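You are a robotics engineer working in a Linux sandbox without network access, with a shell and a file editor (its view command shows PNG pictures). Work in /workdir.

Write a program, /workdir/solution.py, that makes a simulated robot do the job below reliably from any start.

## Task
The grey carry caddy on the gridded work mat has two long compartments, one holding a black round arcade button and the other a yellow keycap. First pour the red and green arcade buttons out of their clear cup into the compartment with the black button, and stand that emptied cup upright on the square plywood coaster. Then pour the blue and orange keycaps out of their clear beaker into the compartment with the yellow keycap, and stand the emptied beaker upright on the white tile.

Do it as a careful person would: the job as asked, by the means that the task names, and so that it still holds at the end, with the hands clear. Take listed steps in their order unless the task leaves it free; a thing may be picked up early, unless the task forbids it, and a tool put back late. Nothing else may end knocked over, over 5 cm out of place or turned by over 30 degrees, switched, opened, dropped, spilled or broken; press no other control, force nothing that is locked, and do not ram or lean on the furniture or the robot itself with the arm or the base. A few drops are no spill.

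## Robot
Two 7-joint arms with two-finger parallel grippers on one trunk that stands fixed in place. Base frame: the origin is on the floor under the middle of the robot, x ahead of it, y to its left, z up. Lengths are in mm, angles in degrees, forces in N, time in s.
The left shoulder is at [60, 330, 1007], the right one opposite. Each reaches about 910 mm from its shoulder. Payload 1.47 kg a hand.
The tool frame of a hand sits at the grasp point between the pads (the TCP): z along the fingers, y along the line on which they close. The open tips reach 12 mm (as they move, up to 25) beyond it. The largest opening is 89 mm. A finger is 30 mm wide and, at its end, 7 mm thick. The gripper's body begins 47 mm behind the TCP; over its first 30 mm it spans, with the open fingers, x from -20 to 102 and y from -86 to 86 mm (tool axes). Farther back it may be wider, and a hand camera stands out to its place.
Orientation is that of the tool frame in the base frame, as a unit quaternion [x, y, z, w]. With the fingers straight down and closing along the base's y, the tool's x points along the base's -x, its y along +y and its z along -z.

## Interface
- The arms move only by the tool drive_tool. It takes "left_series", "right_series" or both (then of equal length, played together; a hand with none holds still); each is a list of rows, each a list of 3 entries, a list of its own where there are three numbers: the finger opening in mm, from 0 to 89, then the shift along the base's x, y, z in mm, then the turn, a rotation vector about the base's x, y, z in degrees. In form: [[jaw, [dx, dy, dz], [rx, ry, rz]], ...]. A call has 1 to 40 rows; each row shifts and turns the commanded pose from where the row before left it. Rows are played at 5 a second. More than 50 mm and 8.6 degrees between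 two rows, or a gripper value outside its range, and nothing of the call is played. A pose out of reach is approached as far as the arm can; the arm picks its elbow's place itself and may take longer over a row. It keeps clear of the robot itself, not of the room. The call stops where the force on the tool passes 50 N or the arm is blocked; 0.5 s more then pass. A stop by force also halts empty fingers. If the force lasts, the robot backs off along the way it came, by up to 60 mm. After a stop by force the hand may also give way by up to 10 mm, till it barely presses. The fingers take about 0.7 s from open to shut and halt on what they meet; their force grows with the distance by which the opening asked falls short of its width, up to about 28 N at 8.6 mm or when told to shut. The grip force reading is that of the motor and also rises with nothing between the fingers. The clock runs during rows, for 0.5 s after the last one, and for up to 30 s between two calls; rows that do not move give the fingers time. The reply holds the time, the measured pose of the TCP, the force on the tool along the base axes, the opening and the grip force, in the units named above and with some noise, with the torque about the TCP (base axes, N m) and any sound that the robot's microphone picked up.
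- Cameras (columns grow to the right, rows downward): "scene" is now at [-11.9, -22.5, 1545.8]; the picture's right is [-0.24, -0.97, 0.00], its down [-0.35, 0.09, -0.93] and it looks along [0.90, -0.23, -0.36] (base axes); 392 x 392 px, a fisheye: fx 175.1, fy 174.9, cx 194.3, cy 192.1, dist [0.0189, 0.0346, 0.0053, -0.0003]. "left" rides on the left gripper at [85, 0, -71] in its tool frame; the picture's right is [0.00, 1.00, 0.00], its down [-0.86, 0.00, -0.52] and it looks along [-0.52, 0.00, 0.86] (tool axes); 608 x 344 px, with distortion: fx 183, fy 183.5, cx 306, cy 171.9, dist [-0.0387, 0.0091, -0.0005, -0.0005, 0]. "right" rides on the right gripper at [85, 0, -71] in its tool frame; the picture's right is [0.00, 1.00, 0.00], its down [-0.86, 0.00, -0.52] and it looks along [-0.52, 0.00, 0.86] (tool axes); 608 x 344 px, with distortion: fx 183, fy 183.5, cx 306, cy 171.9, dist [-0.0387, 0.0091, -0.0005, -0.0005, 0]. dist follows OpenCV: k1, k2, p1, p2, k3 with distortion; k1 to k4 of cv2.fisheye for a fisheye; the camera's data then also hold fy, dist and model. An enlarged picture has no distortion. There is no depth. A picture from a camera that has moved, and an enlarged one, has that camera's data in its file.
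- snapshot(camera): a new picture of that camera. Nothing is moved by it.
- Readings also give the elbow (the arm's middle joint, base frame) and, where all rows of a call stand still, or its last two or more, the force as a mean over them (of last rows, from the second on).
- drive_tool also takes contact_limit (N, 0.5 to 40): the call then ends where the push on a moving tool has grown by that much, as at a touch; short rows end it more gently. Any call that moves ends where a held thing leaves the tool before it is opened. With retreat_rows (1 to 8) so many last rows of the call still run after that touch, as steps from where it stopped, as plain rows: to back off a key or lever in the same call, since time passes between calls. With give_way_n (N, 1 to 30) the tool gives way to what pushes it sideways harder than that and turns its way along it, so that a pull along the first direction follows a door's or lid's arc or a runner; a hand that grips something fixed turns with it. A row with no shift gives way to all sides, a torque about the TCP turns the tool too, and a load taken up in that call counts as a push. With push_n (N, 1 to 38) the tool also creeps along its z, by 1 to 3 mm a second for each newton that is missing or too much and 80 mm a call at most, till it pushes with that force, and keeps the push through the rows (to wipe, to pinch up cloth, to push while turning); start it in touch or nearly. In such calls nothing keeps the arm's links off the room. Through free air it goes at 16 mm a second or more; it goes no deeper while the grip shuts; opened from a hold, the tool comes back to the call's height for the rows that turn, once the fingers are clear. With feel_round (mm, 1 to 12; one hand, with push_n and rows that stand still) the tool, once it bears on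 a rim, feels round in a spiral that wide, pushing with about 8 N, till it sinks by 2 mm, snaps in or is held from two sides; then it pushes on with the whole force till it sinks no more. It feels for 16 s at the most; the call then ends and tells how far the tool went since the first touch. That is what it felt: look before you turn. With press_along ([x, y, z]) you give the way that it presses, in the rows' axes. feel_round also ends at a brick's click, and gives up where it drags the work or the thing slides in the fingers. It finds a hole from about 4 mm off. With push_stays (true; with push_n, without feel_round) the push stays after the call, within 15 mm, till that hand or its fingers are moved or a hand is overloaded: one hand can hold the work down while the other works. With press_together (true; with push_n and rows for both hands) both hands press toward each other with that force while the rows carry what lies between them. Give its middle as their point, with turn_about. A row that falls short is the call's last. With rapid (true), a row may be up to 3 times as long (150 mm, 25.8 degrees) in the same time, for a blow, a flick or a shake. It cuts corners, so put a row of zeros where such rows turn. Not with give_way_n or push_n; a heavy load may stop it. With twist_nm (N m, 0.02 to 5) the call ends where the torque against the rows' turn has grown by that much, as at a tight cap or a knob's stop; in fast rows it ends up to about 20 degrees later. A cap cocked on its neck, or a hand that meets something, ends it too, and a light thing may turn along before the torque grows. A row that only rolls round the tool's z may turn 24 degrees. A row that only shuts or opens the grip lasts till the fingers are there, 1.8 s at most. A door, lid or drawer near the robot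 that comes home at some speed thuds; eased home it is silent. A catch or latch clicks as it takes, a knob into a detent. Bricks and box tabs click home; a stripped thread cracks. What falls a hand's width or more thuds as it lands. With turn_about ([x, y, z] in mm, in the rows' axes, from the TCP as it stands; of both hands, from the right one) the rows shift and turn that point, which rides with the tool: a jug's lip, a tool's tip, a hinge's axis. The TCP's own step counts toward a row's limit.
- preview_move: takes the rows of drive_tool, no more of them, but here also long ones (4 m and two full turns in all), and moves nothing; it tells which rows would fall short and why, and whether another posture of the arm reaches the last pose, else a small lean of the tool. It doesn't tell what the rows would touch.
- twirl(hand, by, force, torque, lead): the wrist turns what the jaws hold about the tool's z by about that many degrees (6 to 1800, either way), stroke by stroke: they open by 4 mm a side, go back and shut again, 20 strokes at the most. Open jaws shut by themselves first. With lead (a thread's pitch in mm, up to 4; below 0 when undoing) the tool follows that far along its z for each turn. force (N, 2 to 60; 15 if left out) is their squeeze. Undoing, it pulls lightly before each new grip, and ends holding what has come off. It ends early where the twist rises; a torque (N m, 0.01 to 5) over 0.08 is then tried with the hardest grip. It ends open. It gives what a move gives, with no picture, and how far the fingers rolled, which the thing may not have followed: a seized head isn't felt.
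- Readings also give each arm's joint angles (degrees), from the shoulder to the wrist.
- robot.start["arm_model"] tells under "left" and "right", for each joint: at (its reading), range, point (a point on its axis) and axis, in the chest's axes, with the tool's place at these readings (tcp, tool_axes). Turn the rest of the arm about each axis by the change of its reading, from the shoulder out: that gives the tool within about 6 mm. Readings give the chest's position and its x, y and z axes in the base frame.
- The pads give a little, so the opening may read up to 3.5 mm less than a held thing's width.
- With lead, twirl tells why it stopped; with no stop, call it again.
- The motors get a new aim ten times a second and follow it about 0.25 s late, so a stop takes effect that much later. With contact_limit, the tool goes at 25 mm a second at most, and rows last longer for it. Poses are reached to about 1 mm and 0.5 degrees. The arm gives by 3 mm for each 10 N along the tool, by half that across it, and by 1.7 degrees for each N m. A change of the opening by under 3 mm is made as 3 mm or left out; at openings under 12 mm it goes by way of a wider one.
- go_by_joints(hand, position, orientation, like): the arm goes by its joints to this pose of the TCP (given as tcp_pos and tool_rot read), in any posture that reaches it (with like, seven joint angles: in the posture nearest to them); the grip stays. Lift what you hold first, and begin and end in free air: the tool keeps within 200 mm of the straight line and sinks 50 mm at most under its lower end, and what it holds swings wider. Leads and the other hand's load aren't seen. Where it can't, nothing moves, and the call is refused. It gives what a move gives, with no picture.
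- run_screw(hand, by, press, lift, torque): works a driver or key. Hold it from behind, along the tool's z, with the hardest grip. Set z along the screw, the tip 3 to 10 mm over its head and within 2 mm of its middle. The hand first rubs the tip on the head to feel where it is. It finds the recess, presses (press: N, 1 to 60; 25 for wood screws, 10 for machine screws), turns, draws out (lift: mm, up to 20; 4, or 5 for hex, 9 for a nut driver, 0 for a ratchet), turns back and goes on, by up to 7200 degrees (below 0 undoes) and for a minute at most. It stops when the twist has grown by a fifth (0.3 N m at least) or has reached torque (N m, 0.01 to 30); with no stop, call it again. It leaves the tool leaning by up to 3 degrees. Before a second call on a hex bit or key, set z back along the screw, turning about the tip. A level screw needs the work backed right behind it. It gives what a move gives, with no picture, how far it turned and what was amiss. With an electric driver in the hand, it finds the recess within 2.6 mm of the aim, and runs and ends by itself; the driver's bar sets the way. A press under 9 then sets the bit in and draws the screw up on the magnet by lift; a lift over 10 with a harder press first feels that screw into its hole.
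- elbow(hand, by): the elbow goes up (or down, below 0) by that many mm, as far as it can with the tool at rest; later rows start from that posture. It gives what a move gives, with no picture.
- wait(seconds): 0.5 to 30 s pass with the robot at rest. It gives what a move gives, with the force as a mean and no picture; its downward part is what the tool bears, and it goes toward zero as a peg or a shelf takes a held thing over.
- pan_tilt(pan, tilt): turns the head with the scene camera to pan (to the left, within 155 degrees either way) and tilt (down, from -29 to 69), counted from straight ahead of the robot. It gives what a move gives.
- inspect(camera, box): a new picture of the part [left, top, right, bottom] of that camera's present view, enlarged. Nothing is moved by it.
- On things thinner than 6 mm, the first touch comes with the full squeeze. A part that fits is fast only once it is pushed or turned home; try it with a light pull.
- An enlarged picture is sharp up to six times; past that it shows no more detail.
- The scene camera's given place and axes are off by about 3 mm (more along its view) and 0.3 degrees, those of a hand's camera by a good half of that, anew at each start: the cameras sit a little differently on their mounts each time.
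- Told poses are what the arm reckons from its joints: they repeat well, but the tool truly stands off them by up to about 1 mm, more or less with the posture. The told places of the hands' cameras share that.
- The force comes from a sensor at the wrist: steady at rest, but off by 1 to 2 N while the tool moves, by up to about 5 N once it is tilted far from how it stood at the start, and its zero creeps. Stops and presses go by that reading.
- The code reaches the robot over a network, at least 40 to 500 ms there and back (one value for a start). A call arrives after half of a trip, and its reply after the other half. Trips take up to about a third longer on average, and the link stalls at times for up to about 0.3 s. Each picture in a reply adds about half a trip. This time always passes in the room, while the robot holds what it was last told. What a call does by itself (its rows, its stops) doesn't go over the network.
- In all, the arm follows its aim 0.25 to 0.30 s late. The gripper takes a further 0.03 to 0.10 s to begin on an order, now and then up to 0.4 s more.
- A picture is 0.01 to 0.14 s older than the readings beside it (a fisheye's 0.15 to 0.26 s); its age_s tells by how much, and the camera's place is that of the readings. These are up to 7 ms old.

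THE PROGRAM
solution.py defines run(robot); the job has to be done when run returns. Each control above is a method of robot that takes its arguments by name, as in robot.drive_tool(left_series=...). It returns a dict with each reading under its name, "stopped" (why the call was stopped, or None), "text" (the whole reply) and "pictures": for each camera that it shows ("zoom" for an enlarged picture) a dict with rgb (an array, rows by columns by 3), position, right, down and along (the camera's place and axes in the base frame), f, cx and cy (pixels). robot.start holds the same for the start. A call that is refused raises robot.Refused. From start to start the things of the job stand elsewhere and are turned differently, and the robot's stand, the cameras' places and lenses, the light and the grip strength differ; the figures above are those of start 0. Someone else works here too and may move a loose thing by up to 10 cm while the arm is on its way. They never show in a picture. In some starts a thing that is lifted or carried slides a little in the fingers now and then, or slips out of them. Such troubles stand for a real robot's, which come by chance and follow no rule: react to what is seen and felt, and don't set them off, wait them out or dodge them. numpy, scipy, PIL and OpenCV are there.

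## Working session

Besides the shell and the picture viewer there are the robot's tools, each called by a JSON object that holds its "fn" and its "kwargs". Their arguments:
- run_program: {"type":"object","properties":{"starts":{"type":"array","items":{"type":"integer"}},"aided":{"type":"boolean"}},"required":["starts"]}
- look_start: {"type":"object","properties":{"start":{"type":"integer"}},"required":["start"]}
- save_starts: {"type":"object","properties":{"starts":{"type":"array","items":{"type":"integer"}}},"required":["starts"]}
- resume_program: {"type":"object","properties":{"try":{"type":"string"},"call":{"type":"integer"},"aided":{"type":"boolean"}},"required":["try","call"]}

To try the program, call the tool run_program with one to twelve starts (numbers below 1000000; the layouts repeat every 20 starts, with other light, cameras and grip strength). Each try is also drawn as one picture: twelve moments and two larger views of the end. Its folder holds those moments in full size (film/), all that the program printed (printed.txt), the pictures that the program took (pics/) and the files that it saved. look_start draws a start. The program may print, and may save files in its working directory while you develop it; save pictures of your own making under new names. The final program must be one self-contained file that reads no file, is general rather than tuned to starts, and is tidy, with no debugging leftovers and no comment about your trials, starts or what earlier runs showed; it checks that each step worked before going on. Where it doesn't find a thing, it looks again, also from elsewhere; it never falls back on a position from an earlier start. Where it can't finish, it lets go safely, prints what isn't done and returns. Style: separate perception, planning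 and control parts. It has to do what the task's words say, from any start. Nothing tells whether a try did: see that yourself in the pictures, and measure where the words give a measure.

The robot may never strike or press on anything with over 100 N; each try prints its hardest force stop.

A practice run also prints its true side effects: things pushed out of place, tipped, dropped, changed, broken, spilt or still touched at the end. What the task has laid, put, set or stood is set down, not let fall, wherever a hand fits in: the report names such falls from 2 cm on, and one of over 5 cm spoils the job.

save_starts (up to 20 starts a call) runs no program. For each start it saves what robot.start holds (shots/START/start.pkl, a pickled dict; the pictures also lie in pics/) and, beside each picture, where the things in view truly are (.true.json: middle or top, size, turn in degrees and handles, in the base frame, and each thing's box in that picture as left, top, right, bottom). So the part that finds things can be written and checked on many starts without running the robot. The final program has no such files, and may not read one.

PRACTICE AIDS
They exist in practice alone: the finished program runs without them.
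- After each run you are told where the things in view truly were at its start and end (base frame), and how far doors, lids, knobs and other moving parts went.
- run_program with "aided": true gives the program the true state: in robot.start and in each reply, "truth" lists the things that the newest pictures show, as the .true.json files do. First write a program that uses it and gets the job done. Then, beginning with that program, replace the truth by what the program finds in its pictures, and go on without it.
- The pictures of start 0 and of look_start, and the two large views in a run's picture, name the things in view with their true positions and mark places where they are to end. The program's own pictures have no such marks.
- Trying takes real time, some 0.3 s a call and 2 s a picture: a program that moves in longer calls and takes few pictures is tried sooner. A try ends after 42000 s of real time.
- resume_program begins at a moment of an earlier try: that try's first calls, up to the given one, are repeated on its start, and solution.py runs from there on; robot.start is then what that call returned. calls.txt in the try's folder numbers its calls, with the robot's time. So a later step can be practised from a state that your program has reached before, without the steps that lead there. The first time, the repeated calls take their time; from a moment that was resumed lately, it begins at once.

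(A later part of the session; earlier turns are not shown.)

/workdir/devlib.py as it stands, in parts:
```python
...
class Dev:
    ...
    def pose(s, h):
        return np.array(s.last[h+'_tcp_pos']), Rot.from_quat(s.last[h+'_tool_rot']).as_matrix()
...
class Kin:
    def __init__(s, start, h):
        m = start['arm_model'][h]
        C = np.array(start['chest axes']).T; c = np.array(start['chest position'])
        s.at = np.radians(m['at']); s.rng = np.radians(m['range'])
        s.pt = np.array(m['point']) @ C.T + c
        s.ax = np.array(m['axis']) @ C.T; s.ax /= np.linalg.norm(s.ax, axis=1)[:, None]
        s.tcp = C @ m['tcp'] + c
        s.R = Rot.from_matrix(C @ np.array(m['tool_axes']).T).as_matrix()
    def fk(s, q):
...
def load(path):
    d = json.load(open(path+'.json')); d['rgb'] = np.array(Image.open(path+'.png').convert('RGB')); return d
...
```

View /workdir/view/a.png

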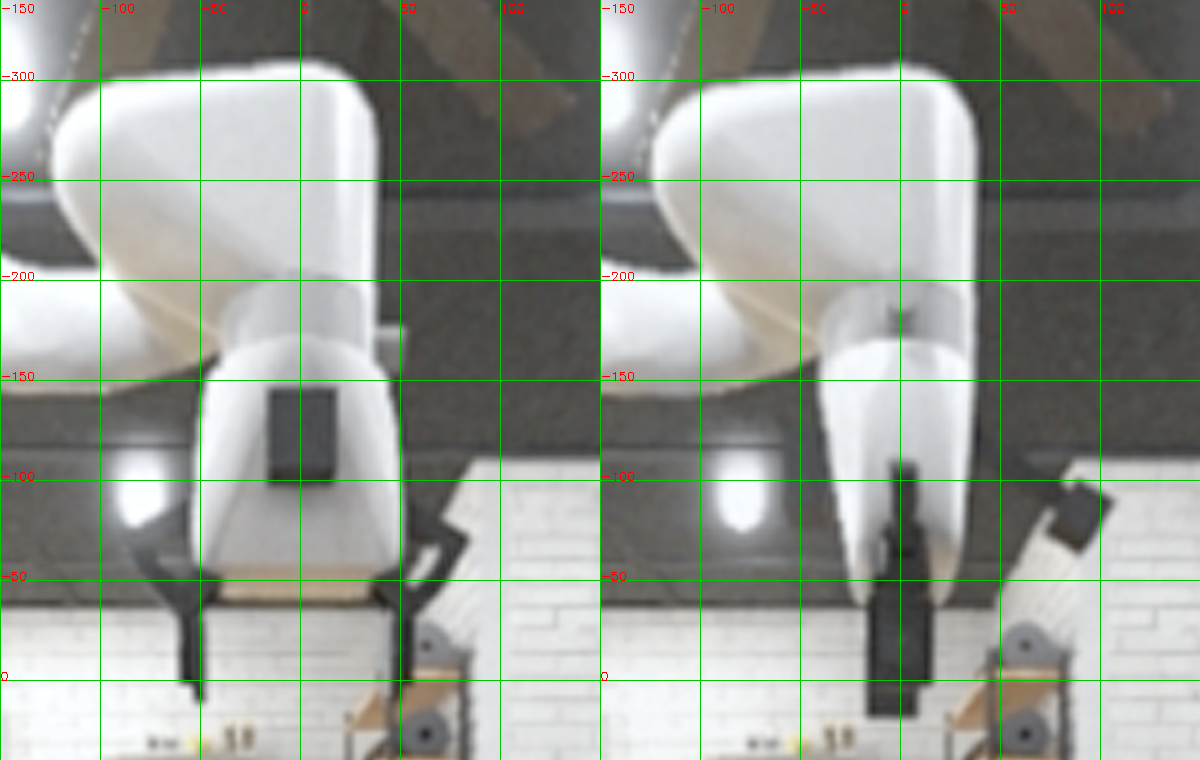

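```bash
mkdir -p /workdir/src; cd /workdir/src; cat > a_head.py <<'EOF'
"""Pour two clear vessels into their compartments of a caddy and stand each on its pad.

The file has four parts: the things of the job, perception (pictures to places),
planning (places to paths) and control (driving the robot and checking each step).
Lengths are in mm and angles in degrees, in the base frame unless said otherwise.
"""

import itertools
from collections import namedtuple

import cv2
import numpy as np
from scipy import ndimage, optimize
from scipy.spatial.transform import Rotation

# ======================================================================================
# The things of the job, and common geometry
# ======================================================================================

Vessel = namedtuple("Vessel", "name height rim foot width piece_height contents")
Pad = namedtuple("Pad", "name side thickness colour")
Task = namedtuple("Task", "vessel marker pad")

CUP = Vessel("cup", 85.0, 36.5, 28.0, 73.5, 20.0, ("red", "green"))
BEAKER = Vessel("beaker", 95.0, 35.0, 33.5, 69.0, 11.0, ("blue", "orange"))
COASTER = Pad("coaster", 90.0, 5.0, "wood")
TILE = Pad("tile", 100.0, 7.0, "white")
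TASKS = (Task(CUP, "black", COASTER), Task(BEAKER, "yellow", TILE))

UP = np.array([0.0, 0.0, 1.0])
Pose = namedtuple("Pose", "p R")


def unit(vector):
    return vector / np.linalg.norm(vector, axis=-1, keepdims=True)


def heading(azimuth):
    """The level direction that lies `azimuth` to the left of straight ahead."""
    return np.array([np.cos(np.radians(azimuth)), np.sin(np.radians(azimuth)), 0.0])


def turn_matrix(rotation_vector):
    return Rotation.from_rotvec(rotation_vector, degrees=True).as_matrix()


def turn_between(first, second):
    """The rotation vector that takes one orientation to another."""
    return Rotation.from_matrix(second @ first.T).as_rotvec(degrees=True)


def shifted(pose, shift):
    return Pose(pose.p + shift, pose.R)


def at_height(pose, z):
    return Pose(np.array([pose.p[0], pose.p[1], z]), pose.R)


def level_gap(first, second):
    return float(np.linalg.norm(np.asarray(first)[:2] - np.asarray(second)[:2]))


class Caddy:
    """The caddy's place and shape. Its own x runs along the divider, its z up from its base."""

    HALF_LENGTH, HALF_WIDTH, CORNER, BEAD = 176.0, 126.0, 36.0, 4.0
    FLOOR, RIM, TOP = 4.0, 118.0, 210.0
    HANDLE_HALF_LENGTH, DIVIDER_HALF_WIDTH = 100.0, 6.0

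    def __init__(self, centre, yaw):
        self.centre = np.asarray(centre, float)
        self.yaw = (yaw + 90.0) % 180.0 - 90.0
        self.axes = turn_matrix(self.yaw * UP)

    def to_base(self, points):
        return self.centre + np.asarray(points, float) @ self.axes.T

    def to_own(self, points):
        return (points - self.centre) @ self.axes

    @classmethod
    def beyond_rim(cls, own):
        """Level distance from the rim's middle line, below zero on its inner side."""
        over = np.abs(own[..., :2]) - (cls.HALF_LENGTH - cls.CORNER, cls.HALF_WIDTH - cls.CORNER)
        outside = np.linalg.norm(np.maximum(over, 0.0), axis=-1)
        return outside + np.minimum(over.max(axis=-1), 0.0) - cls.CORNER

    def distance(self, points):
        """Distance of points from the caddy's walls and divider."""
        own = self.to_own(points)
        x, y, z = np.abs(own[..., 0]), np.abs(own[..., 1]), own[..., 2]
        wall = np.hypot(np.maximum(np.abs(self.beyond_rim(own)) - self.BEAD, 0.0), np.maximum(z - self.RIM, 0.0))
        slope = (self.TOP - self.RIM) / (self.HALF_LENGTH - self.HANDLE_HALF_LENGTH)
        off_slope = (z - self.RIM + slope * (x - self.HALF_LENGTH)) / np.hypot(1.0, slope)
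        off_plate = np.maximum(np.maximum(off_slope, z - self.TOP), x - self.HALF_LENGTH)
        divider = np.hypot(np.maximum(y - self.DIVIDER_HALF_WIDTH, 0.0), np.maximum(off_plate, 0.0))
        return np.minimum(wall, divider)


def vessel_rings(vessel, count=16, levels=(0.0, 0.33, 0.66, 1.0)):
    """Points on the vessel's wall, about the middle of its foot with z along its axis."""
    angle = np.linspace(0.0, 2 * np.pi, count, endpoint=False)
    rings = []
    for level in levels:
        radius = vessel.foot + level * (vessel.rim - vessel.foot)
        rings.append(np.column_stack([radius * np.cos(angle), radius * np.sin(angle),
                                      np.full(count, level * vessel.height)]))
    return np.vstack(rings)


EOF
cat > c_plan.py <<'EOF'
# ======================================================================================
# Planning
# ======================================================================================

OPEN = 89.0
GRIP_SLANT = 45.0       # how far the fingers point below level when they hold an upright vessel
GRIP_DEPTH = 25.0       # how far below its rim they hold it
GRIP_REACH = 6.0        # how far beyond the TCP its axis passes
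STAND_OFF = 105.0       # length of the straight way in to a grasp
CAMERA_PLACE = np.array([85.0, 0.0, -71.0])
SIGHT_ANGLE = 17.0      # from the fingers' direction to the middle of the camera's free view
HAND_OFFSETS = (30, 40, 20, 50, 60, 10, 75, 0, -15, 90, -30)
TILTS = (0, 30, 60, 80, 95, 110, 125, 140, 150)
USUAL_TILT = 125


class Arm:
    """Kinematics of one arm, for many postures at once. Joint angles are in radians."""

    def __init__(self, start, side):
        model = start["arm_model"][side]
        chest, origin = np.array(start["chest axes"]).T, np.array(start["chest position"])
        self.inward = 1.0 if side == "right" else -1.0
        self.rest = np.radians(model["at"])
        self.low, self.high = np.radians(model["range"]).T
        self.points = np.array(model["point"]) @ chest.T + origin
        self.axes = unit(np.array(model["axis"]) @ chest.T)
        self.tcp = chest @ model["tcp"] + origin
        self.tool = Rotation.from_matrix(chest @ np.array(model["tool_axes"]).T).as_matrix()

    def azimuth(self, point, offset=0.0):
        """The direction from the shoulder to a point, turned by `offset` toward the robot's middle."""
        way = np.asarray(point)[:2] - self.points[0, :2]
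        return np.degrees(np.arctan2(way[1], way[0])) + self.inward * offset

    def forward(self, joints):
        turn, shift = np.tile(np.eye(3), (len(joints), 1, 1)), np.zeros((len(joints), 3))
        points, axes = [], []
        for point, axis, angle in zip(self.points, self.axes, (joints - self.rest).T):
            points.append(turn @ point + shift)
            axes.append(turn @ axis)
            turn = turn @ Rotation.from_rotvec(angle[:, None] * axis).as_matrix()
            shift = points[-1] - turn @ point
        return turn @ self.tcp + shift, turn @ self.tool, np.stack(points, 1), np.stack(axes, 1)

    def toward(self, joints, places, turns, rounds=2):
        """Least joint motion toward the poses, as the robot's own controller makes it."""
        for _ in range(rounds):
            tcp, tool, points, axes = self.forward(joints)
            twist = Rotation.from_matrix(turns @ tool.transpose(0, 2, 1)).as_rotvec()
            error = np.hstack([(places - tcp) / 300.0, twist])
            columns = np.concatenate([np.cross(axes, tcp[:, None] - points) / 300.0, axes], axis=2)
            normal = columns.transpose(0, 2, 1) @ columns + 1e-4 * np.eye(6)
            step = (columns @ np.linalg.solve(normal, error[..., None]))[..., 0]
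            joints = joints + step * (0.4 / np.maximum(np.abs(step).max(axis=1, keepdims=True), 0.4))
        return joints, np.linalg.norm(error[:, :3], axis=1) * 300.0, points

    def easy_posture(self, pose):
        """Joint angles in degrees for a pose, with the elbow up and the wrist free to roll for pouring."""
        seed = np.radians([[-10.0, 0.0, 5.0, 100.0, 20.0, 70.0, 130.0]])
        return np.degrees(self.toward(seed, pose.p[None], pose.R[None], rounds=30)[0][0])


def hand_balls(opening):
    """Balls (x, y, z, radius) that cover the hand, in the tool frame."""
    half = opening / 2
    balls = [(89, 0, -82, 22), (55, 0, -105, 18)] + [(0, 0, z, 45) for z in (-180, -220, -260)]
    for side in (-1, 1):
        balls += [(x, side * (half + 5), z, 8) for x in (-8, 8) for z in (12, -5, -22)]
        balls += [(0, side * (half + 12), -40, 20), (0, side * (half + 24), -68, 20)]
        balls += [(0, side * 18, z, 38) for z in (-80, -110, -140)]
    return np.array(balls, float)


def usual_hold(vessel):
    """The pose of a gripped vessel's foot in the tool frame."""
    upright = slanted_hand(0.0).T
    return Pose(GRIP_REACH * UP - (vessel.height - GRIP_DEPTH) * upright[:, 2], upright)


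def load_balls(vessel, hold):
    """Balls that cover the hand and the vessel in it."""
    wall = hold.p + vessel_rings(vessel) @ hold.R.T
    return np.vstack([hand_balls(vessel.width), np.column_stack([wall, np.ones(len(wall))])])


def slanted_hand(azimuth, slant=GRIP_SLANT):
    """Fingers along the azimuth and slanting down, closing level, with the camera on the low side."""
    ahead, slant = heading(azimuth), np.radians(slant)
    z = np.cos(slant) * ahead - np.sin(slant) * UP
    x = -np.sin(slant) * ahead - np.cos(slant) * UP
    return np.column_stack([x, np.cross(z, x), z])


def viewing_pose(eye, target, azimuth):
    """The hand's pose that puts its camera at `eye` with `target` clear of the fingers."""
    sight = unit(target - eye)
    ahead = unit(heading(azimuth) - (heading(azimuth) @ sight) * sight)
    cos, sin = np.cos(np.radians(SIGHT_ANGLE)), np.sin(np.radians(SIGHT_ANGLE))
    x, z = -cos * ahead - sin * sight, cos * sight - sin * ahead
    turn = np.column_stack([x, np.cross(z, x), z])
    return Pose(eye - turn @ CAMERA_PLACE, turn)


def lookout_pose(arm):
    """Where a hand waits: high, out to its own side, and with a view of the bench."""
    place = arm.points[0] + (440.0, -50.0 * arm.inward, 195.0)
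    return Pose(place, slanted_hand(25.0 * arm.inward, 80.0))


def pose_holding(hold, foot, azimuth):
    """The hand's pose in which the held vessel stands upright with its foot at `foot`."""
    turn = slanted_hand(azimuth)
    axis = turn @ hold.R[:, 2]
    turn = turn_matrix(np.degrees(np.cross(axis, UP))) @ turn
    return Pose(foot - turn @ hold.p, turn)


def backed_off(pose, distance):
    return shifted(pose, -distance * pose.R[:, 2])


class Scene:
    """What is known of the bench: the obstacles, and the places of the things of the job."""

    def __init__(self):
        self.table = None
        self.caddy = None
        self.vessels = {}
        self.pads = {}
        self.compartments = {}

    def clearance(self, balls, ignore=None):
        """The least gap between balls (last but one axis) and the caddy or the standing vessels."""
        centres = balls[..., :3]
        gap = self.caddy.distance(centres)
        for vessel, foot in self.vessels.items():
            if vessel != ignore:
                beside = np.linalg.norm(centres[..., :2] - foot[:2], axis=-1) - vessel.rim
                above = centres[..., 2] - foot[2] - vessel.height
                gap = np.minimum(gap, np.hypot(np.maximum(beside, 0.0), np.maximum(above, 0.0)))
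        return (gap - balls[..., 3]).min(axis=-1)


def placed_balls(balls, places, turns):
    centres = places[..., None, :] + np.einsum("...ij,kj->...ki", turns, balls[:, :3])
    return np.concatenate([centres, np.broadcast_to(balls[:, 3:], centres.shape[:-1] + (1,))], axis=-1)


def fine_steps(paths, step=20.0, turn_step=6.0):
    """Paths with equally many poses, cut into small steps: arrays of places and of turns."""
    places = np.array([[pose.p for pose in path] for path in paths])
    turns = np.array([[pose.R for pose in path] for path in paths])
    fine_places, fine_turns = [], []
    for k in range(places.shape[1] - 1):
        shift = places[:, k + 1] - places[:, k]
        twist = Rotation.from_matrix(turns[:, k + 1] @ turns[:, k].transpose(0, 2, 1)).as_rotvec(degrees=True)
        size = max(np.linalg.norm(shift, axis=1).max() / step, np.linalg.norm(twist, axis=1).max() / turn_step)
        for share in np.linspace(0.0, 1.0, int(size) + 2)[1:]:
            fine_places.append(places[:, k] + share * shift)
            fine_turns.append(turn_matrix(share * twist) @ turns[:, k])
    return np.stack(fine_places, 1), np.stack(fine_turns, 1)


class Planner:
    """Rehearses paths for one hand from its present pose, and ranks them."""

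    def __init__(self, arm, scene, pose, joints, balls):
        self.arm, self.scene, self.pose, self.balls = arm, scene, pose, balls
        self.joints = np.radians(joints)

    def rank(self, paths, costs=0.0, ignore=None, least_gap=6.0):
        """The paths that keep clear of things, the easiest for the arm first."""
        places, turns = fine_steps([[self.pose] + path for path in paths])
        gaps = self.scene.clearance(placed_balls(self.balls, places, turns), ignore)
        gap_now = self.scene.clearance(placed_balls(self.balls, *self.pose), ignore)
        joints, track, miss = np.tile(self.joints, (len(paths), 1)), [], 0.0
        for k in range(places.shape[1]):
            joints, error, points = self.arm.toward(joints, places[:, k], turns[:, k])
            forearm = points[:, 4, None] + np.linspace(0.0, 0.6, 4)[:, None] * (points[:, 3] - points[:, 4])[:, None]
            forearm = np.concatenate([forearm, np.full(forearm.shape[:2] + (1,), 55.0)], axis=-1)
            gaps[:, k] = np.minimum(gaps[:, k], self.scene.clearance(forearm))
            track.append(joints)
            miss = np.maximum(miss, error)
        track = np.stack(track, 1)
        room = np.degrees(np.minimum(track - self.arm.low, self.arm.high - track)).min(axis=1)
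        moves = np.degrees(np.abs(np.diff(track, axis=1)))
        gap = gaps.min(axis=1)
        costs = (costs + 0.004 * moves.sum(axis=(1, 2)) + 0.05 * moves.max(axis=(1, 2), initial=0.0)
                 + 0.25 * np.maximum(18.0 - room, 0.0).sum(axis=1) + np.maximum(miss - 6.0, 0.0)
                 + 0.02 * np.maximum(24.0 - gap, 0.0) ** 2)
        return [paths[k] for k in np.argsort(costs) if gap[k] >= min(least_gap, gap_now - 1.0)]

    def routes(self, goals, costs=0.0, tails=None, ignore=None):
        """Ranked paths to any of the goals, straight or over the top, each followed by its tail."""
        paths, extra = [], []
        for k, goal in enumerate(goals):
            twist = turn_between(self.pose.R, goal.R)
            for rise in (None, 150.0, 230.0, 310.0):
                if rise is None:
                    way = [Pose(self.pose.p + share * (goal.p - self.pose.p), turn_matrix(share * twist) @ self.pose.R)
                           for share in (0.2, 0.8)]
                else:
                    z = max(self.scene.table + rise, self.pose.p[2], goal.p[2])
                    way = [at_height(self.pose, z), at_height(goal, z)]
                paths.append(way + [goal] + (tails[k] if tails else []))
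                extra.append(np.broadcast_to(costs, len(goals))[k] + (0.0 if rise is None else 0.3 + rise / 400.0))
        return self.rank(paths, np.array(extra), ignore)

    def to_view(self, target, distance, elevation, offsets=HAND_OFFSETS[:5]):
        """Paths to a pose that looks down at a point from the robot's side."""
        goals = []
        for offset in offsets:
            azimuth, steep = self.arm.azimuth(target, offset), np.radians(elevation)
            eye = target + distance * (np.sin(steep) * UP - np.cos(steep) * heading(azimuth))
            goals.append(viewing_pose(eye, target, azimuth))
        return self.routes(goals, 0.1 * np.arange(len(goals)))

    def to_caddy_view(self, along=-200.0):
        """Paths to a pose in the divider's plane, from which both compartments lie open."""
        caddy = self.scene.caddy
        target = caddy.to_base((-15.0, 0.0, 40.0))
        goals = [viewing_pose(caddy.to_base((along, 0.0, height)), target, self.arm.azimuth(target, offset))
                 for height in (430.0, 390.0) for offset in (15, 25, 35)]
        return self.routes(goals, 0.1 * np.arange(len(goals)))

    def to_grasp(self, vessel):
        """Paths that end with the stand-off pose and the grasp."""
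        foot, hold = self.scene.vessels[vessel], usual_hold(vessel)
        grasps = [pose_holding(hold, foot, self.arm.azimuth(foot, offset)) for offset in HAND_OFFSETS]
        return self.routes([backed_off(grasp, STAND_OFF) for grasp in grasps], 0.15 * np.arange(len(grasps)),
                           [[grasp] for grasp in grasps], ignore=vessel)

    def to_set_down(self, hold, spot):
        """Paths that end with a pose from which the spot is seen, one just over it and one on it."""
        hovers, tails, costs = [], [], []
        for k, offset in enumerate(HAND_OFFSETS):
            azimuth = self.arm.azimuth(spot, offset)
            stand = pose_holding(hold, spot, azimuth)
            released = min(self.scene.clearance(placed_balls(hand_balls(OPEN), *backed_off(stand, way)))
                           for way in (0.0, 35.0, 70.0))
            hovers.append(shifted(stand, 80.0 * UP - 50.0 * heading(azimuth)))
            tails.append([shifted(stand, 22.0 * UP), stand])
            costs.append(0.15 * k + 0.02 * max(24.0 - released, 0.0) ** 2)
        return self.routes(hovers, np.array(costs), tails)

    def pour_poses(self, vessel, hold, side, along, swing, grip_side, last_spin):
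        """Poses that tip the vessel over a compartment, its mouth toward the robot, as low as is safe.

        `along` is the lip's place along the compartment, `swing` turns the mouth toward the
        outer wall, and the hand rolls round the vessel's axis so that it stays above it.
        """
        caddy = self.scene.caddy
        mouth = -heading(caddy.yaw - side * swing)
        beside = np.cross(mouth, UP) * grip_side
        lip = caddy.to_base((along, side * (70.0 + 0.25 * swing), Caddy.RIM))
        spins = np.interp(TILTS, (0, 60, 95, USUAL_TILT), (135, 90, 40 + last_spin / 2, last_spin))
        lifts = np.arange(-5.0, 220.0, 5.0)
        poses, heights = [], []
        for tilt, spin in zip(np.radians(TILTS), np.radians(spins)):
            axis = np.sin(tilt) * mouth + np.cos(tilt) * UP
            top = np.sin(tilt) * UP - np.cos(tilt) * mouth
            to_hand = np.cos(spin) * top + np.sin(spin) * beside
            turn = np.column_stack([-to_hand, np.cross(axis, -to_hand), axis]) @ hold.R.T
            place = lip + vessel.rim * top - vessel.height * axis - turn @ hold.p
            gaps = self.scene.clearance(placed_balls(self.balls, place + lifts[:, None] * UP, turn))
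            too_near = np.flatnonzero(gaps < 16.0)
            lift = lifts[min(too_near[-1] + 1, len(lifts) - 1)] if len(too_near) else lifts[0]
            poses.append(Pose(place + lift * UP, turn))
            heights.append(lift)
        return poses, heights

    def to_pour(self, vessel, hold, side):
        """Paths that rise, go over the compartment on the given side and end with one pose for each tilt."""
        paths, costs = [], []
        for choice in itertools.product((-70.0, -35.0, 0.0), (0.0, 10.0, 20.0, 30.0),
                                        {side, -self.arm.inward}, (20.0, 35.0, 50.0)):
            poses, heights = self.pour_poses(vessel, hold, side, *choice)
            z = max(poses[0].p[2], self.pose.p[2])
            paths.append([at_height(self.pose, z), at_height(poses[0], z)] + poses)
            costs.append(0.05 * np.mean(heights[3:7]) + 0.03 * choice[1] + 0.004 * abs(choice[0] + 35.0))
        usual = 3 + TILTS.index(USUAL_TILT)
        whole = {id(path[usual - 1]): path for path in paths}
        return [whole[id(path[-1])] for path in self.rank([path[:usual] for path in paths], np.array(costs))]


EOF
cat > /tmp/tp.py <<'EOF'
import sys,pickle,json,time
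exec(open('/workdir/src/a_head.py').read()+open('/workdir/src/c_plan.py').read())
np.set_printoptions(precision=0, suppress=True, linewidth=200)
def sim(arm,q,pose,path):
    P,R=fine_steps([[pose]+path]); q=np.radians(q)[None]; tr=[]
    for k in range(P.shape[1]):
        q,e,_=arm.toward(q,P[:,k],R[:,k]); tr.append(q[0])
    tr=np.array(tr); room=np.degrees(np.minimum(tr-arm.low,arm.high-tr)).min()
    return np.degrees(q[0]),room,P[0],R[0]
for s in range(0,20):
    st=pickle.load(open(f'/workdir/shots/{s}/start.pkl','rb'))
    T={}
    for c in('left','right','scene'):
        for t in json.load(open(f'/workdir/shots/{s}/pics/000_{c}.true.json'))['things']: T.setdefault(t['name'],[]).append(t)
    sc=Scene(); sc.table=813.; ys=sorted({t['top'][1] for t in T['caddy']})
    sc.caddy=Caddy([T['caddy'][0]['top'][0],np.mean(ys),813],0)
    sc.vessels={CUP:np.r_[T['empty measuring cup'][0]['centre'][:2],813],BEAKER:np.r_[T['lab beaker'][0]['centre'][:2],813]}
    pads={CUP:np.r_[T['plywood coaster'][0]['centre'][:2],818],BEAKER:np.r_[T['transfer tile'][0]['centre'][:2],820]}
    for h,v,side in (('right',CUP,-1),('left',BEAKER,1)):
        t0=time.time(); arm=Arm(st,h); pose=lookout_pose(arm); q=arm.easy_posture(pose); out=[]
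        def do(name,f,balls,cut=None,ign=None):
            global pose,q
            path=f(Planner(arm,sc,pose,q,balls))[0]
            if cut: path=path[:cut]
            q,room,P,R=sim(arm,q,pose,path); pose=path[-1]
            g=sc.clearance(placed_balls(balls,P,R),ign).min()
            out.append(f'{name}: az{(np.degrees(np.arctan2(pose.R[1,2],pose.R[0,2]))-arm.azimuth(pose.p))*arm.inward:.0f} room{room:.0f} gap{g:.0f}')
            return path
        do('cv',lambda p:p.to_caddy_view(),hand_balls(89))
        do('v',lambda p:p.to_view(sc.vessels[v]+40*UP,300,60),hand_balls(89))
        do('g',lambda p:p.to_grasp(v),hand_balls(89),ign=v)
        del sc.vessels[v]; hold=usual_hold(v); B=load_balls(v,hold)
        path=do('p',lambda p:p.to_pour(v,hold,side),B,9)
        lips=[(pp.p+(hold.p+vessel_rings(v,32,(1,))@hold.R.T)@pp.R.T)[:,2].min()-931 for pp in path[2:]]
        ax=pose.R@hold.R[:,2]
        out.append(f'lip{np.array(lips)} x{sc.caddy.to_own(pose.p)[0]:.0f} sw{np.degrees(np.arctan2(ax[1]*side,-ax[0])):.0f} q{q[4:6]}')
        back=path[2:8][::-1]; q,_,_,_=sim(arm,q,pose,back); pose=back[-1]
        do('s',lambda p:p.to_set_down(hold,pads[v]),B)
        sc.vessels[v]=pads[v]
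        print(s,h[0],*out,f'{time.time()-t0:.1f}s')
EOF
python3 /tmp/tp.py
```

```text
Traceback (most recent call last):
  File "/tmp/tp.py", line 33, in <module>
    path=do('p',lambda p:p.to_pour(v,hold,side),B,9)
  File "/tmp/tp.py", line 23, in do
    path=f(Planner(arm,sc,pose,q,balls))[0]
         ~~~~~~~~~~~~~~~~~~~~~~~~~~~~~~~^^^
IndexError: list index out of range
```

```bash
cd /workdir; sed -e 's/^        path=do(.p.,lambda p:p.to_pour.*/        pl=Planner(arm,sc,pose,q,B); ps,hs=pl.pour_poses(v,hold,side,-35,10,side,35); print(hs,[p.p for p in ps]); P,R=fine_steps([[pose,at_height(pose,1100),at_height(ps[0],1100)]+ps]); print(sc.clearance(placed_balls(B,P,R))); sys.exit()/' /tmp/tp.py > /tmp/tp2.py; python3 /tmp/tp2.py
```

```text
[np.float64(35.0), np.float64(30.0), np.float64(45.0), np.float64(35.0), np.float64(25.0), np.float64(20.0), np.float64(15.0), np.float64(35.0), np.float64(55.0)] [array([ 810., -120.,  945.]), array([ 817., -120.,  960.]), array([ 812., -121.,  997.]), array([ 803., -122., 1000.]), array([ 794., -124.,  996.]), array([ 782., -125.,  995.]), array([ 771., -126.,  991.]), array([ 759., -128., 1008.]), array([ 753., -130., 1024.])]
[[100. 100. 100. 102. 106. 113. 121. 125. 130. 138. 148. 160. 146. 133. 122. 113. 107. 104. 104.  90.  71.  52.  34.  32.  29.  24.  20.  20.  20.  20.  16.  20.  23.  23.  23.  23.  23.  18.  16.
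   15.  14.  14.  15.  16.  18.  16.  16.  16.  17.  17.  17.  17.  17.  17.  18.  18.  19.  20.  20.  20.  20.  19.  19.  19.  18.  18.  19.]]
```

```bash
cd /workdir; python3 - <<'EOF'
p='src/c_plan.py'; s=open(p).read()
s=s.replace("""            too_near = np.flatnonzero(gaps < 16.0)
""","""            foot_low = (vessel.height * axis[2] - (vessel.rim - vessel.foot) * top[2]) - lifts
            too_near = np.flatnonzero((gaps < 16.0) | (foot_low > -25.0 * axis[2]))
""")
open(p,'w').write(s)
EOF
python3 /tmp/tp.py
```

```text
0 r cv: az-67 room11 gap113 v: az32 room16 gap82 g: az30 room37 gap94 p: az26 room44 gap17 lip[110.  95.  50.  40.  35.  30.  25.] x-75 sw10 q[131.  47.] s: az30 room49 gap20 0.6s
0 l cv: az-73 room8 gap112 v: az32 room24 gap67 g: az30 room35 gap78 p: az1 room41 gap17 lip[120. 105.  60.  35.  25.  20.  15.] x-40 sw0 q[  5. -50.] s: az30 room42 gap21 0.6s
1 r cv: az-77 room6 gap127 v: az33 room6 gap88 g: az30 room37 gap94 p: az14 room22 gap17 lip[110.  95.  50.  35.  25.  20.  15.] x-40 sw10 q[153.  49.] s: az30 room39 gap20 0.6s
1 l cv: az-81 room2 gap104 v: az33 room-1 gap83 g: az60 room33 gap98 p: az-5 room21 gap17 lip[120. 105.  60.  35.  25.  20.  15.] x-40 sw0 q[ 10. -67.] s: az30 room19 gap29 0.6s
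2 r cv: az-63 room13 gap130 v: az33 room13 gap86 g: az30 room35 gap79 p: az18 room30 gap17 lip[110.  95.  50.  35.  20.  10.   5.] x-41 sw10 q[145.  44.] s: az40 room48 gap20 0.6s
2 l cv: az-87 room-7 gap100 v: az32 room-31 gap66 g: az75 room-33 gap106 p: az-21 room-47 gap16 lip[120. 105.  60.  30.  20.  10.  55.] x-5 sw0 q[-31.  42.] s: az90 room-52 gap21 0.6s
3 r cv: az-79 room4 gap107 v: az64 room9 gap75 g: az40 room54 gap102 p: az-2 room37 gap17 lip[110.  95.  50.  35.  20.  10.   5.] x-6 sw10 q[ 10. -58.] s: az30 room28 gap20 0.6s
3 l cv: az-76 room8 gap130 v: az33 room8 gap82 g: az30 room34 gap75 p: az13 room18 gap16 lip[120. 105.  60.  40.  35.  30.  30.] x-75 sw-0 q[157.  55.] s: az30 room41 gap21 0.6s
4 r cv: az-80 room3 gap107 v: az64 room-36 gap75 g: az90 room-34 gap122 p: az36 room-59 gap12 lip[110. 165. 135. 105.  80.  55.  25.] x-3 sw30 q[32. 68.] s: az90 room-47 gap19 0.7s
4 l cv: az-74 room9 gap130 v: az43 room10 gap83 g: az30 room45 gap75 p: az15 room22 gap16 lip[120. 105.  60.  40.  35.  30.  30.] x-75 sw-0 q[153.  56.] s: az30 room52 gap21 0.6s
5 r cv: az-84 room3 gap123 v: az44 room4 gap93 g: az40 room39 gap100 p: az17 room25 gap17 lip[110.  95.  50.  40.  35.  30.  25.] x-40 sw10 q[150.  59.] s: az40 room20 gap20 0.6s
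5 l cv: az-84 room3 gap123 v: az44 room4 gap88 g: az40 room42 gap82 p: az17 room25 gap16 lip[120. 105. 115.  75.  35.  30.  25.] x-39 sw10 q[150.  59.] s: az40 room32 gap22 0.6s
6 r cv: az-84 room3 gap123 v: az44 room4 gap93 g: az40 room39 gap100 p: az17 room25 gap17 lip[110.  95.  50.  40.  35.  30.  25.] x-40 sw10 q[150.  59.] s: az40 room18 gap20 0.7s
6 l cv: az-84 room3 gap123 v: az44 room4 gap88 g: az40 room42 gap82 p: az17 room25 gap16 lip[120. 105. 115.  75.  35.  30.  25.] x-39 sw10 q[150.  59.] s: az40 room22 gap22 0.6s
7 r cv: az-69 room10 gap130 v: az33 room10 gap84 g: az30 room35 gap87 p: az12 room19 gap17 lip[110.  95.  50.  35.  20.  10.   5.] x-41 sw10 q[156.  41.] s: az30 room61 gap20 0.7s
7 l cv: az-83 room2 gap107 v: az22 room5 gap71 g: az30 room21 gap82 p: az-9 room26 gap17 lip[120. 105.  60.  35.  25.  20.  15.] x-40 sw0 q[ 17. -59.] s: az30 room27 gap21 0.7s
8 r cv: az-79 room4 gap107 v: az33 room6 gap73 g: az30 room34 gap97 p: az-2 room37 gap17 lip[110.  95.  50.  35.  20.  10.   5.] x-6 sw10 q[ 11. -58.] s: az30 room36 gap20 0.6s
8 l cv: az-75 room8 gap130 v: az43 room10 gap84 g: az30 room44 gap75 p: az13 room19 gap16 lip[120. 105.  60.  40.  35.  30.  30.] x-75 sw-0 q[156.  55.] s: az30 room35 gap21 0.7s
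9 r cv: az-73 room7 gap110 v: az64 room14 gap73 g: az30 room57 gap95 p: az2 room40 gap17 lip[110.  95.  50.  35.  20.  10.   5.] x-41 sw10 q[  4. -55.] s: az30 room37 gap20 0.7s
9 l cv: az-73 room7 gap110 v: az54 room15 gap68 g: az30 room50 gap77 p: az3 room37 gap17 lip[120. 105.  60.  35.  25.  20.  15.] x-40 sw0 q[ -1. -58.] s: az30 room36 gap21 0.6s
10 r cv: az-74 room9 gap130 v: az43 room9 gap88 g: az40 room47 gap97 p: az16 room25 gap17 lip[110.  95.  50.  35.  25.  20.  15.] x-75 sw10 q[150.  49.] s: az30 room29 gap20 0.7s
10 l cv: az-80 room3 gap107 v: az33 room9 gap70 g: az30 room34 gap79 p: az-3 room35 gap17 lip[120. 105.  60.  35.  25.  20.  15.] x-5 sw0 q[  8. -60.] s: az30 room35 gap21 0.6s
11 r cv: az-62 room14 gap133 v: az32 room14 gap86 g: az30 room33 gap81 p: az17 room26 gap17 lip[110.  95.  50.  35.  20.  10.   5.] x-76 sw10 q[146.  40.] s: az40 room53 gap20 0.6s
11 l cv: az-83 room3 gap110 v: az32 room13 gap72 g: az30 room34 gap84 p: az-10 room25 gap17 lip[120. 105.  60.  35.  25.  20.  15.] x-40 sw0 q[ 22. -49.] s: az30 room26 gap21 0.7s
12 r cv: az-75 room8 gap130 v: az43 room10 gap114 g: az40 room46 gap97 p: az14 room22 gap17 lip[110.  95.  50.  35.  25.  20.  15.] x-75 sw10 q[153.  47.] s: az30 room61 gap20 0.6s
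12 l cv: az-79 room4 gap107 v: az64 room12 gap71 g: az30 room52 gap79 p: az-3 room31 gap17 lip[120. 105.  60.  35.  25.  20.  15.] x-40 sw0 q[  7. -64.] s: az30 room34 gap21 0.6s
13 r cv: az-73 room7 gap110 v: az64 room-30 gap73 g: az90 room-24 gap128 p: az43 room-53 gap12 lip[110. 165. 135. 105.  80.  55.  25.] x-3 sw30 q[23. 77.] s: az40 room-3 gap20 0.7s
13 l cv: az-73 room7 gap110 v: az64 room13 gap69 g: az30 room59 gap77 p: az3 room41 gap17 lip[120. 105.  60.  35.  25.  20.  15.] x-5 sw0 q[ -0. -54.] s: az30 room45 gap21 0.6s
14 r cv: az-64 room12 gap130 v: az33 room13 gap86 g: az30 room35 gap80 p: az17 room29 gap17 lip[110.  95.  50.  35.  20.  10.   5.] x-41 sw10 q[146.  44.] s: az40 room36 gap20 0.6s
14 l cv: az-85 room1 gap107 v: az32 room12 gap73 g: az30 room35 gap85 p: az-12 room26 gap17 lip[120. 105.  60.  35.  25.  20.  15.] x-40 sw0 q[ 25. -56.] s: az30 room28 gap21 0.6s
15 r cv: az-79 room4 gap122 v: az33 room5 gap88 g: az40 room39 gap97 p: az13 room20 gap17 lip[110.  95.  50.  35.  25.  20.  15.] x-40 sw10 q[155.  50.] s: az30 room48 gap20 0.6s
15 l cv: az-83 room-0 gap102 v: az44 room2 gap71 g: az40 room45 gap85 p: az-5 room24 gap17 lip[120. 105.  60.  35.  25.  20.  15.] x-5 sw0 q[  9. -71.] s: az40 room21 gap21 0.6s
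16 r cv: az-73 room9 gap130 v: az43 room10 gap87 g: az40 room47 gap96 p: az17 room28 gap17 lip[110.  95.  50.  35.  25.  20.  15.] x-75 sw10 q[147.  50.] s: az30 room26 gap20 0.6s
16 l cv: az-81 room3 gap107 v: az33 room19 gap83 g: az30 room39 gap80 p: az13 room18 gap16 lip[120. 105. 115.  75.  35.  30.  25.] x-39 sw10 q[157.  53.] s: az40 room35 gap22 0.6s
17 r cv: az-68 room10 gap130 v: az33 room11 gap85 g: az30 room35 gap85 p: az13 room21 gap17 lip[110.  95.  50.  35.  20.  10.   5.] x-76 sw10 q[154.  44.] s: az40 room36 gap20 0.6s
17 l cv: az-84 room2 gap107 v: az22 room-39 gap71 g: az90 room-42 gap97 p: az-18 room-55 gap16 lip[120. 105.  60.  30.  20.  10.  55.] x-5 sw0 q[-21.  44.] s: az90 room-63 gap21 0.6s
18 r cv: az-81 room3 gap107 v: az33 room7 gap75 g: az30 room35 gap100 p: az-5 room36 gap17 lip[110.  95.  50.  35.  20.  10.   5.] x-6 sw10 q[ 15. -59.] s: az30 room26 gap20 0.6s
18 l cv: az-72 room9 gap130 v: az33 room9 gap82 g: az30 room34 gap73 p: az17 room26 gap16 lip[120. 105.  60.  40.  35.  30.  30.] x-75 sw-0 q[149.  58.] s: az30 room62 gap21 0.6s
19 r cv: az-72 room8 gap124 v: az33 room9 gap84 g: az30 room37 gap87 p: az20 room33 gap17 lip[110.  95.  50.  35.  25.  20.  15.] x-40 sw10 q[142.  54.] s: az40 room41 gap20 0.6s
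19 l cv: az-85 room0 gap104 v: az54 room10 gap73 g: az40 room52 gap88 p: az10 room13 gap16 lip[120. 105. 115.  75.  35.  30.  25.] x-4 sw10 q[162.  50.] s: az40 room34 gap22 0.6s
```

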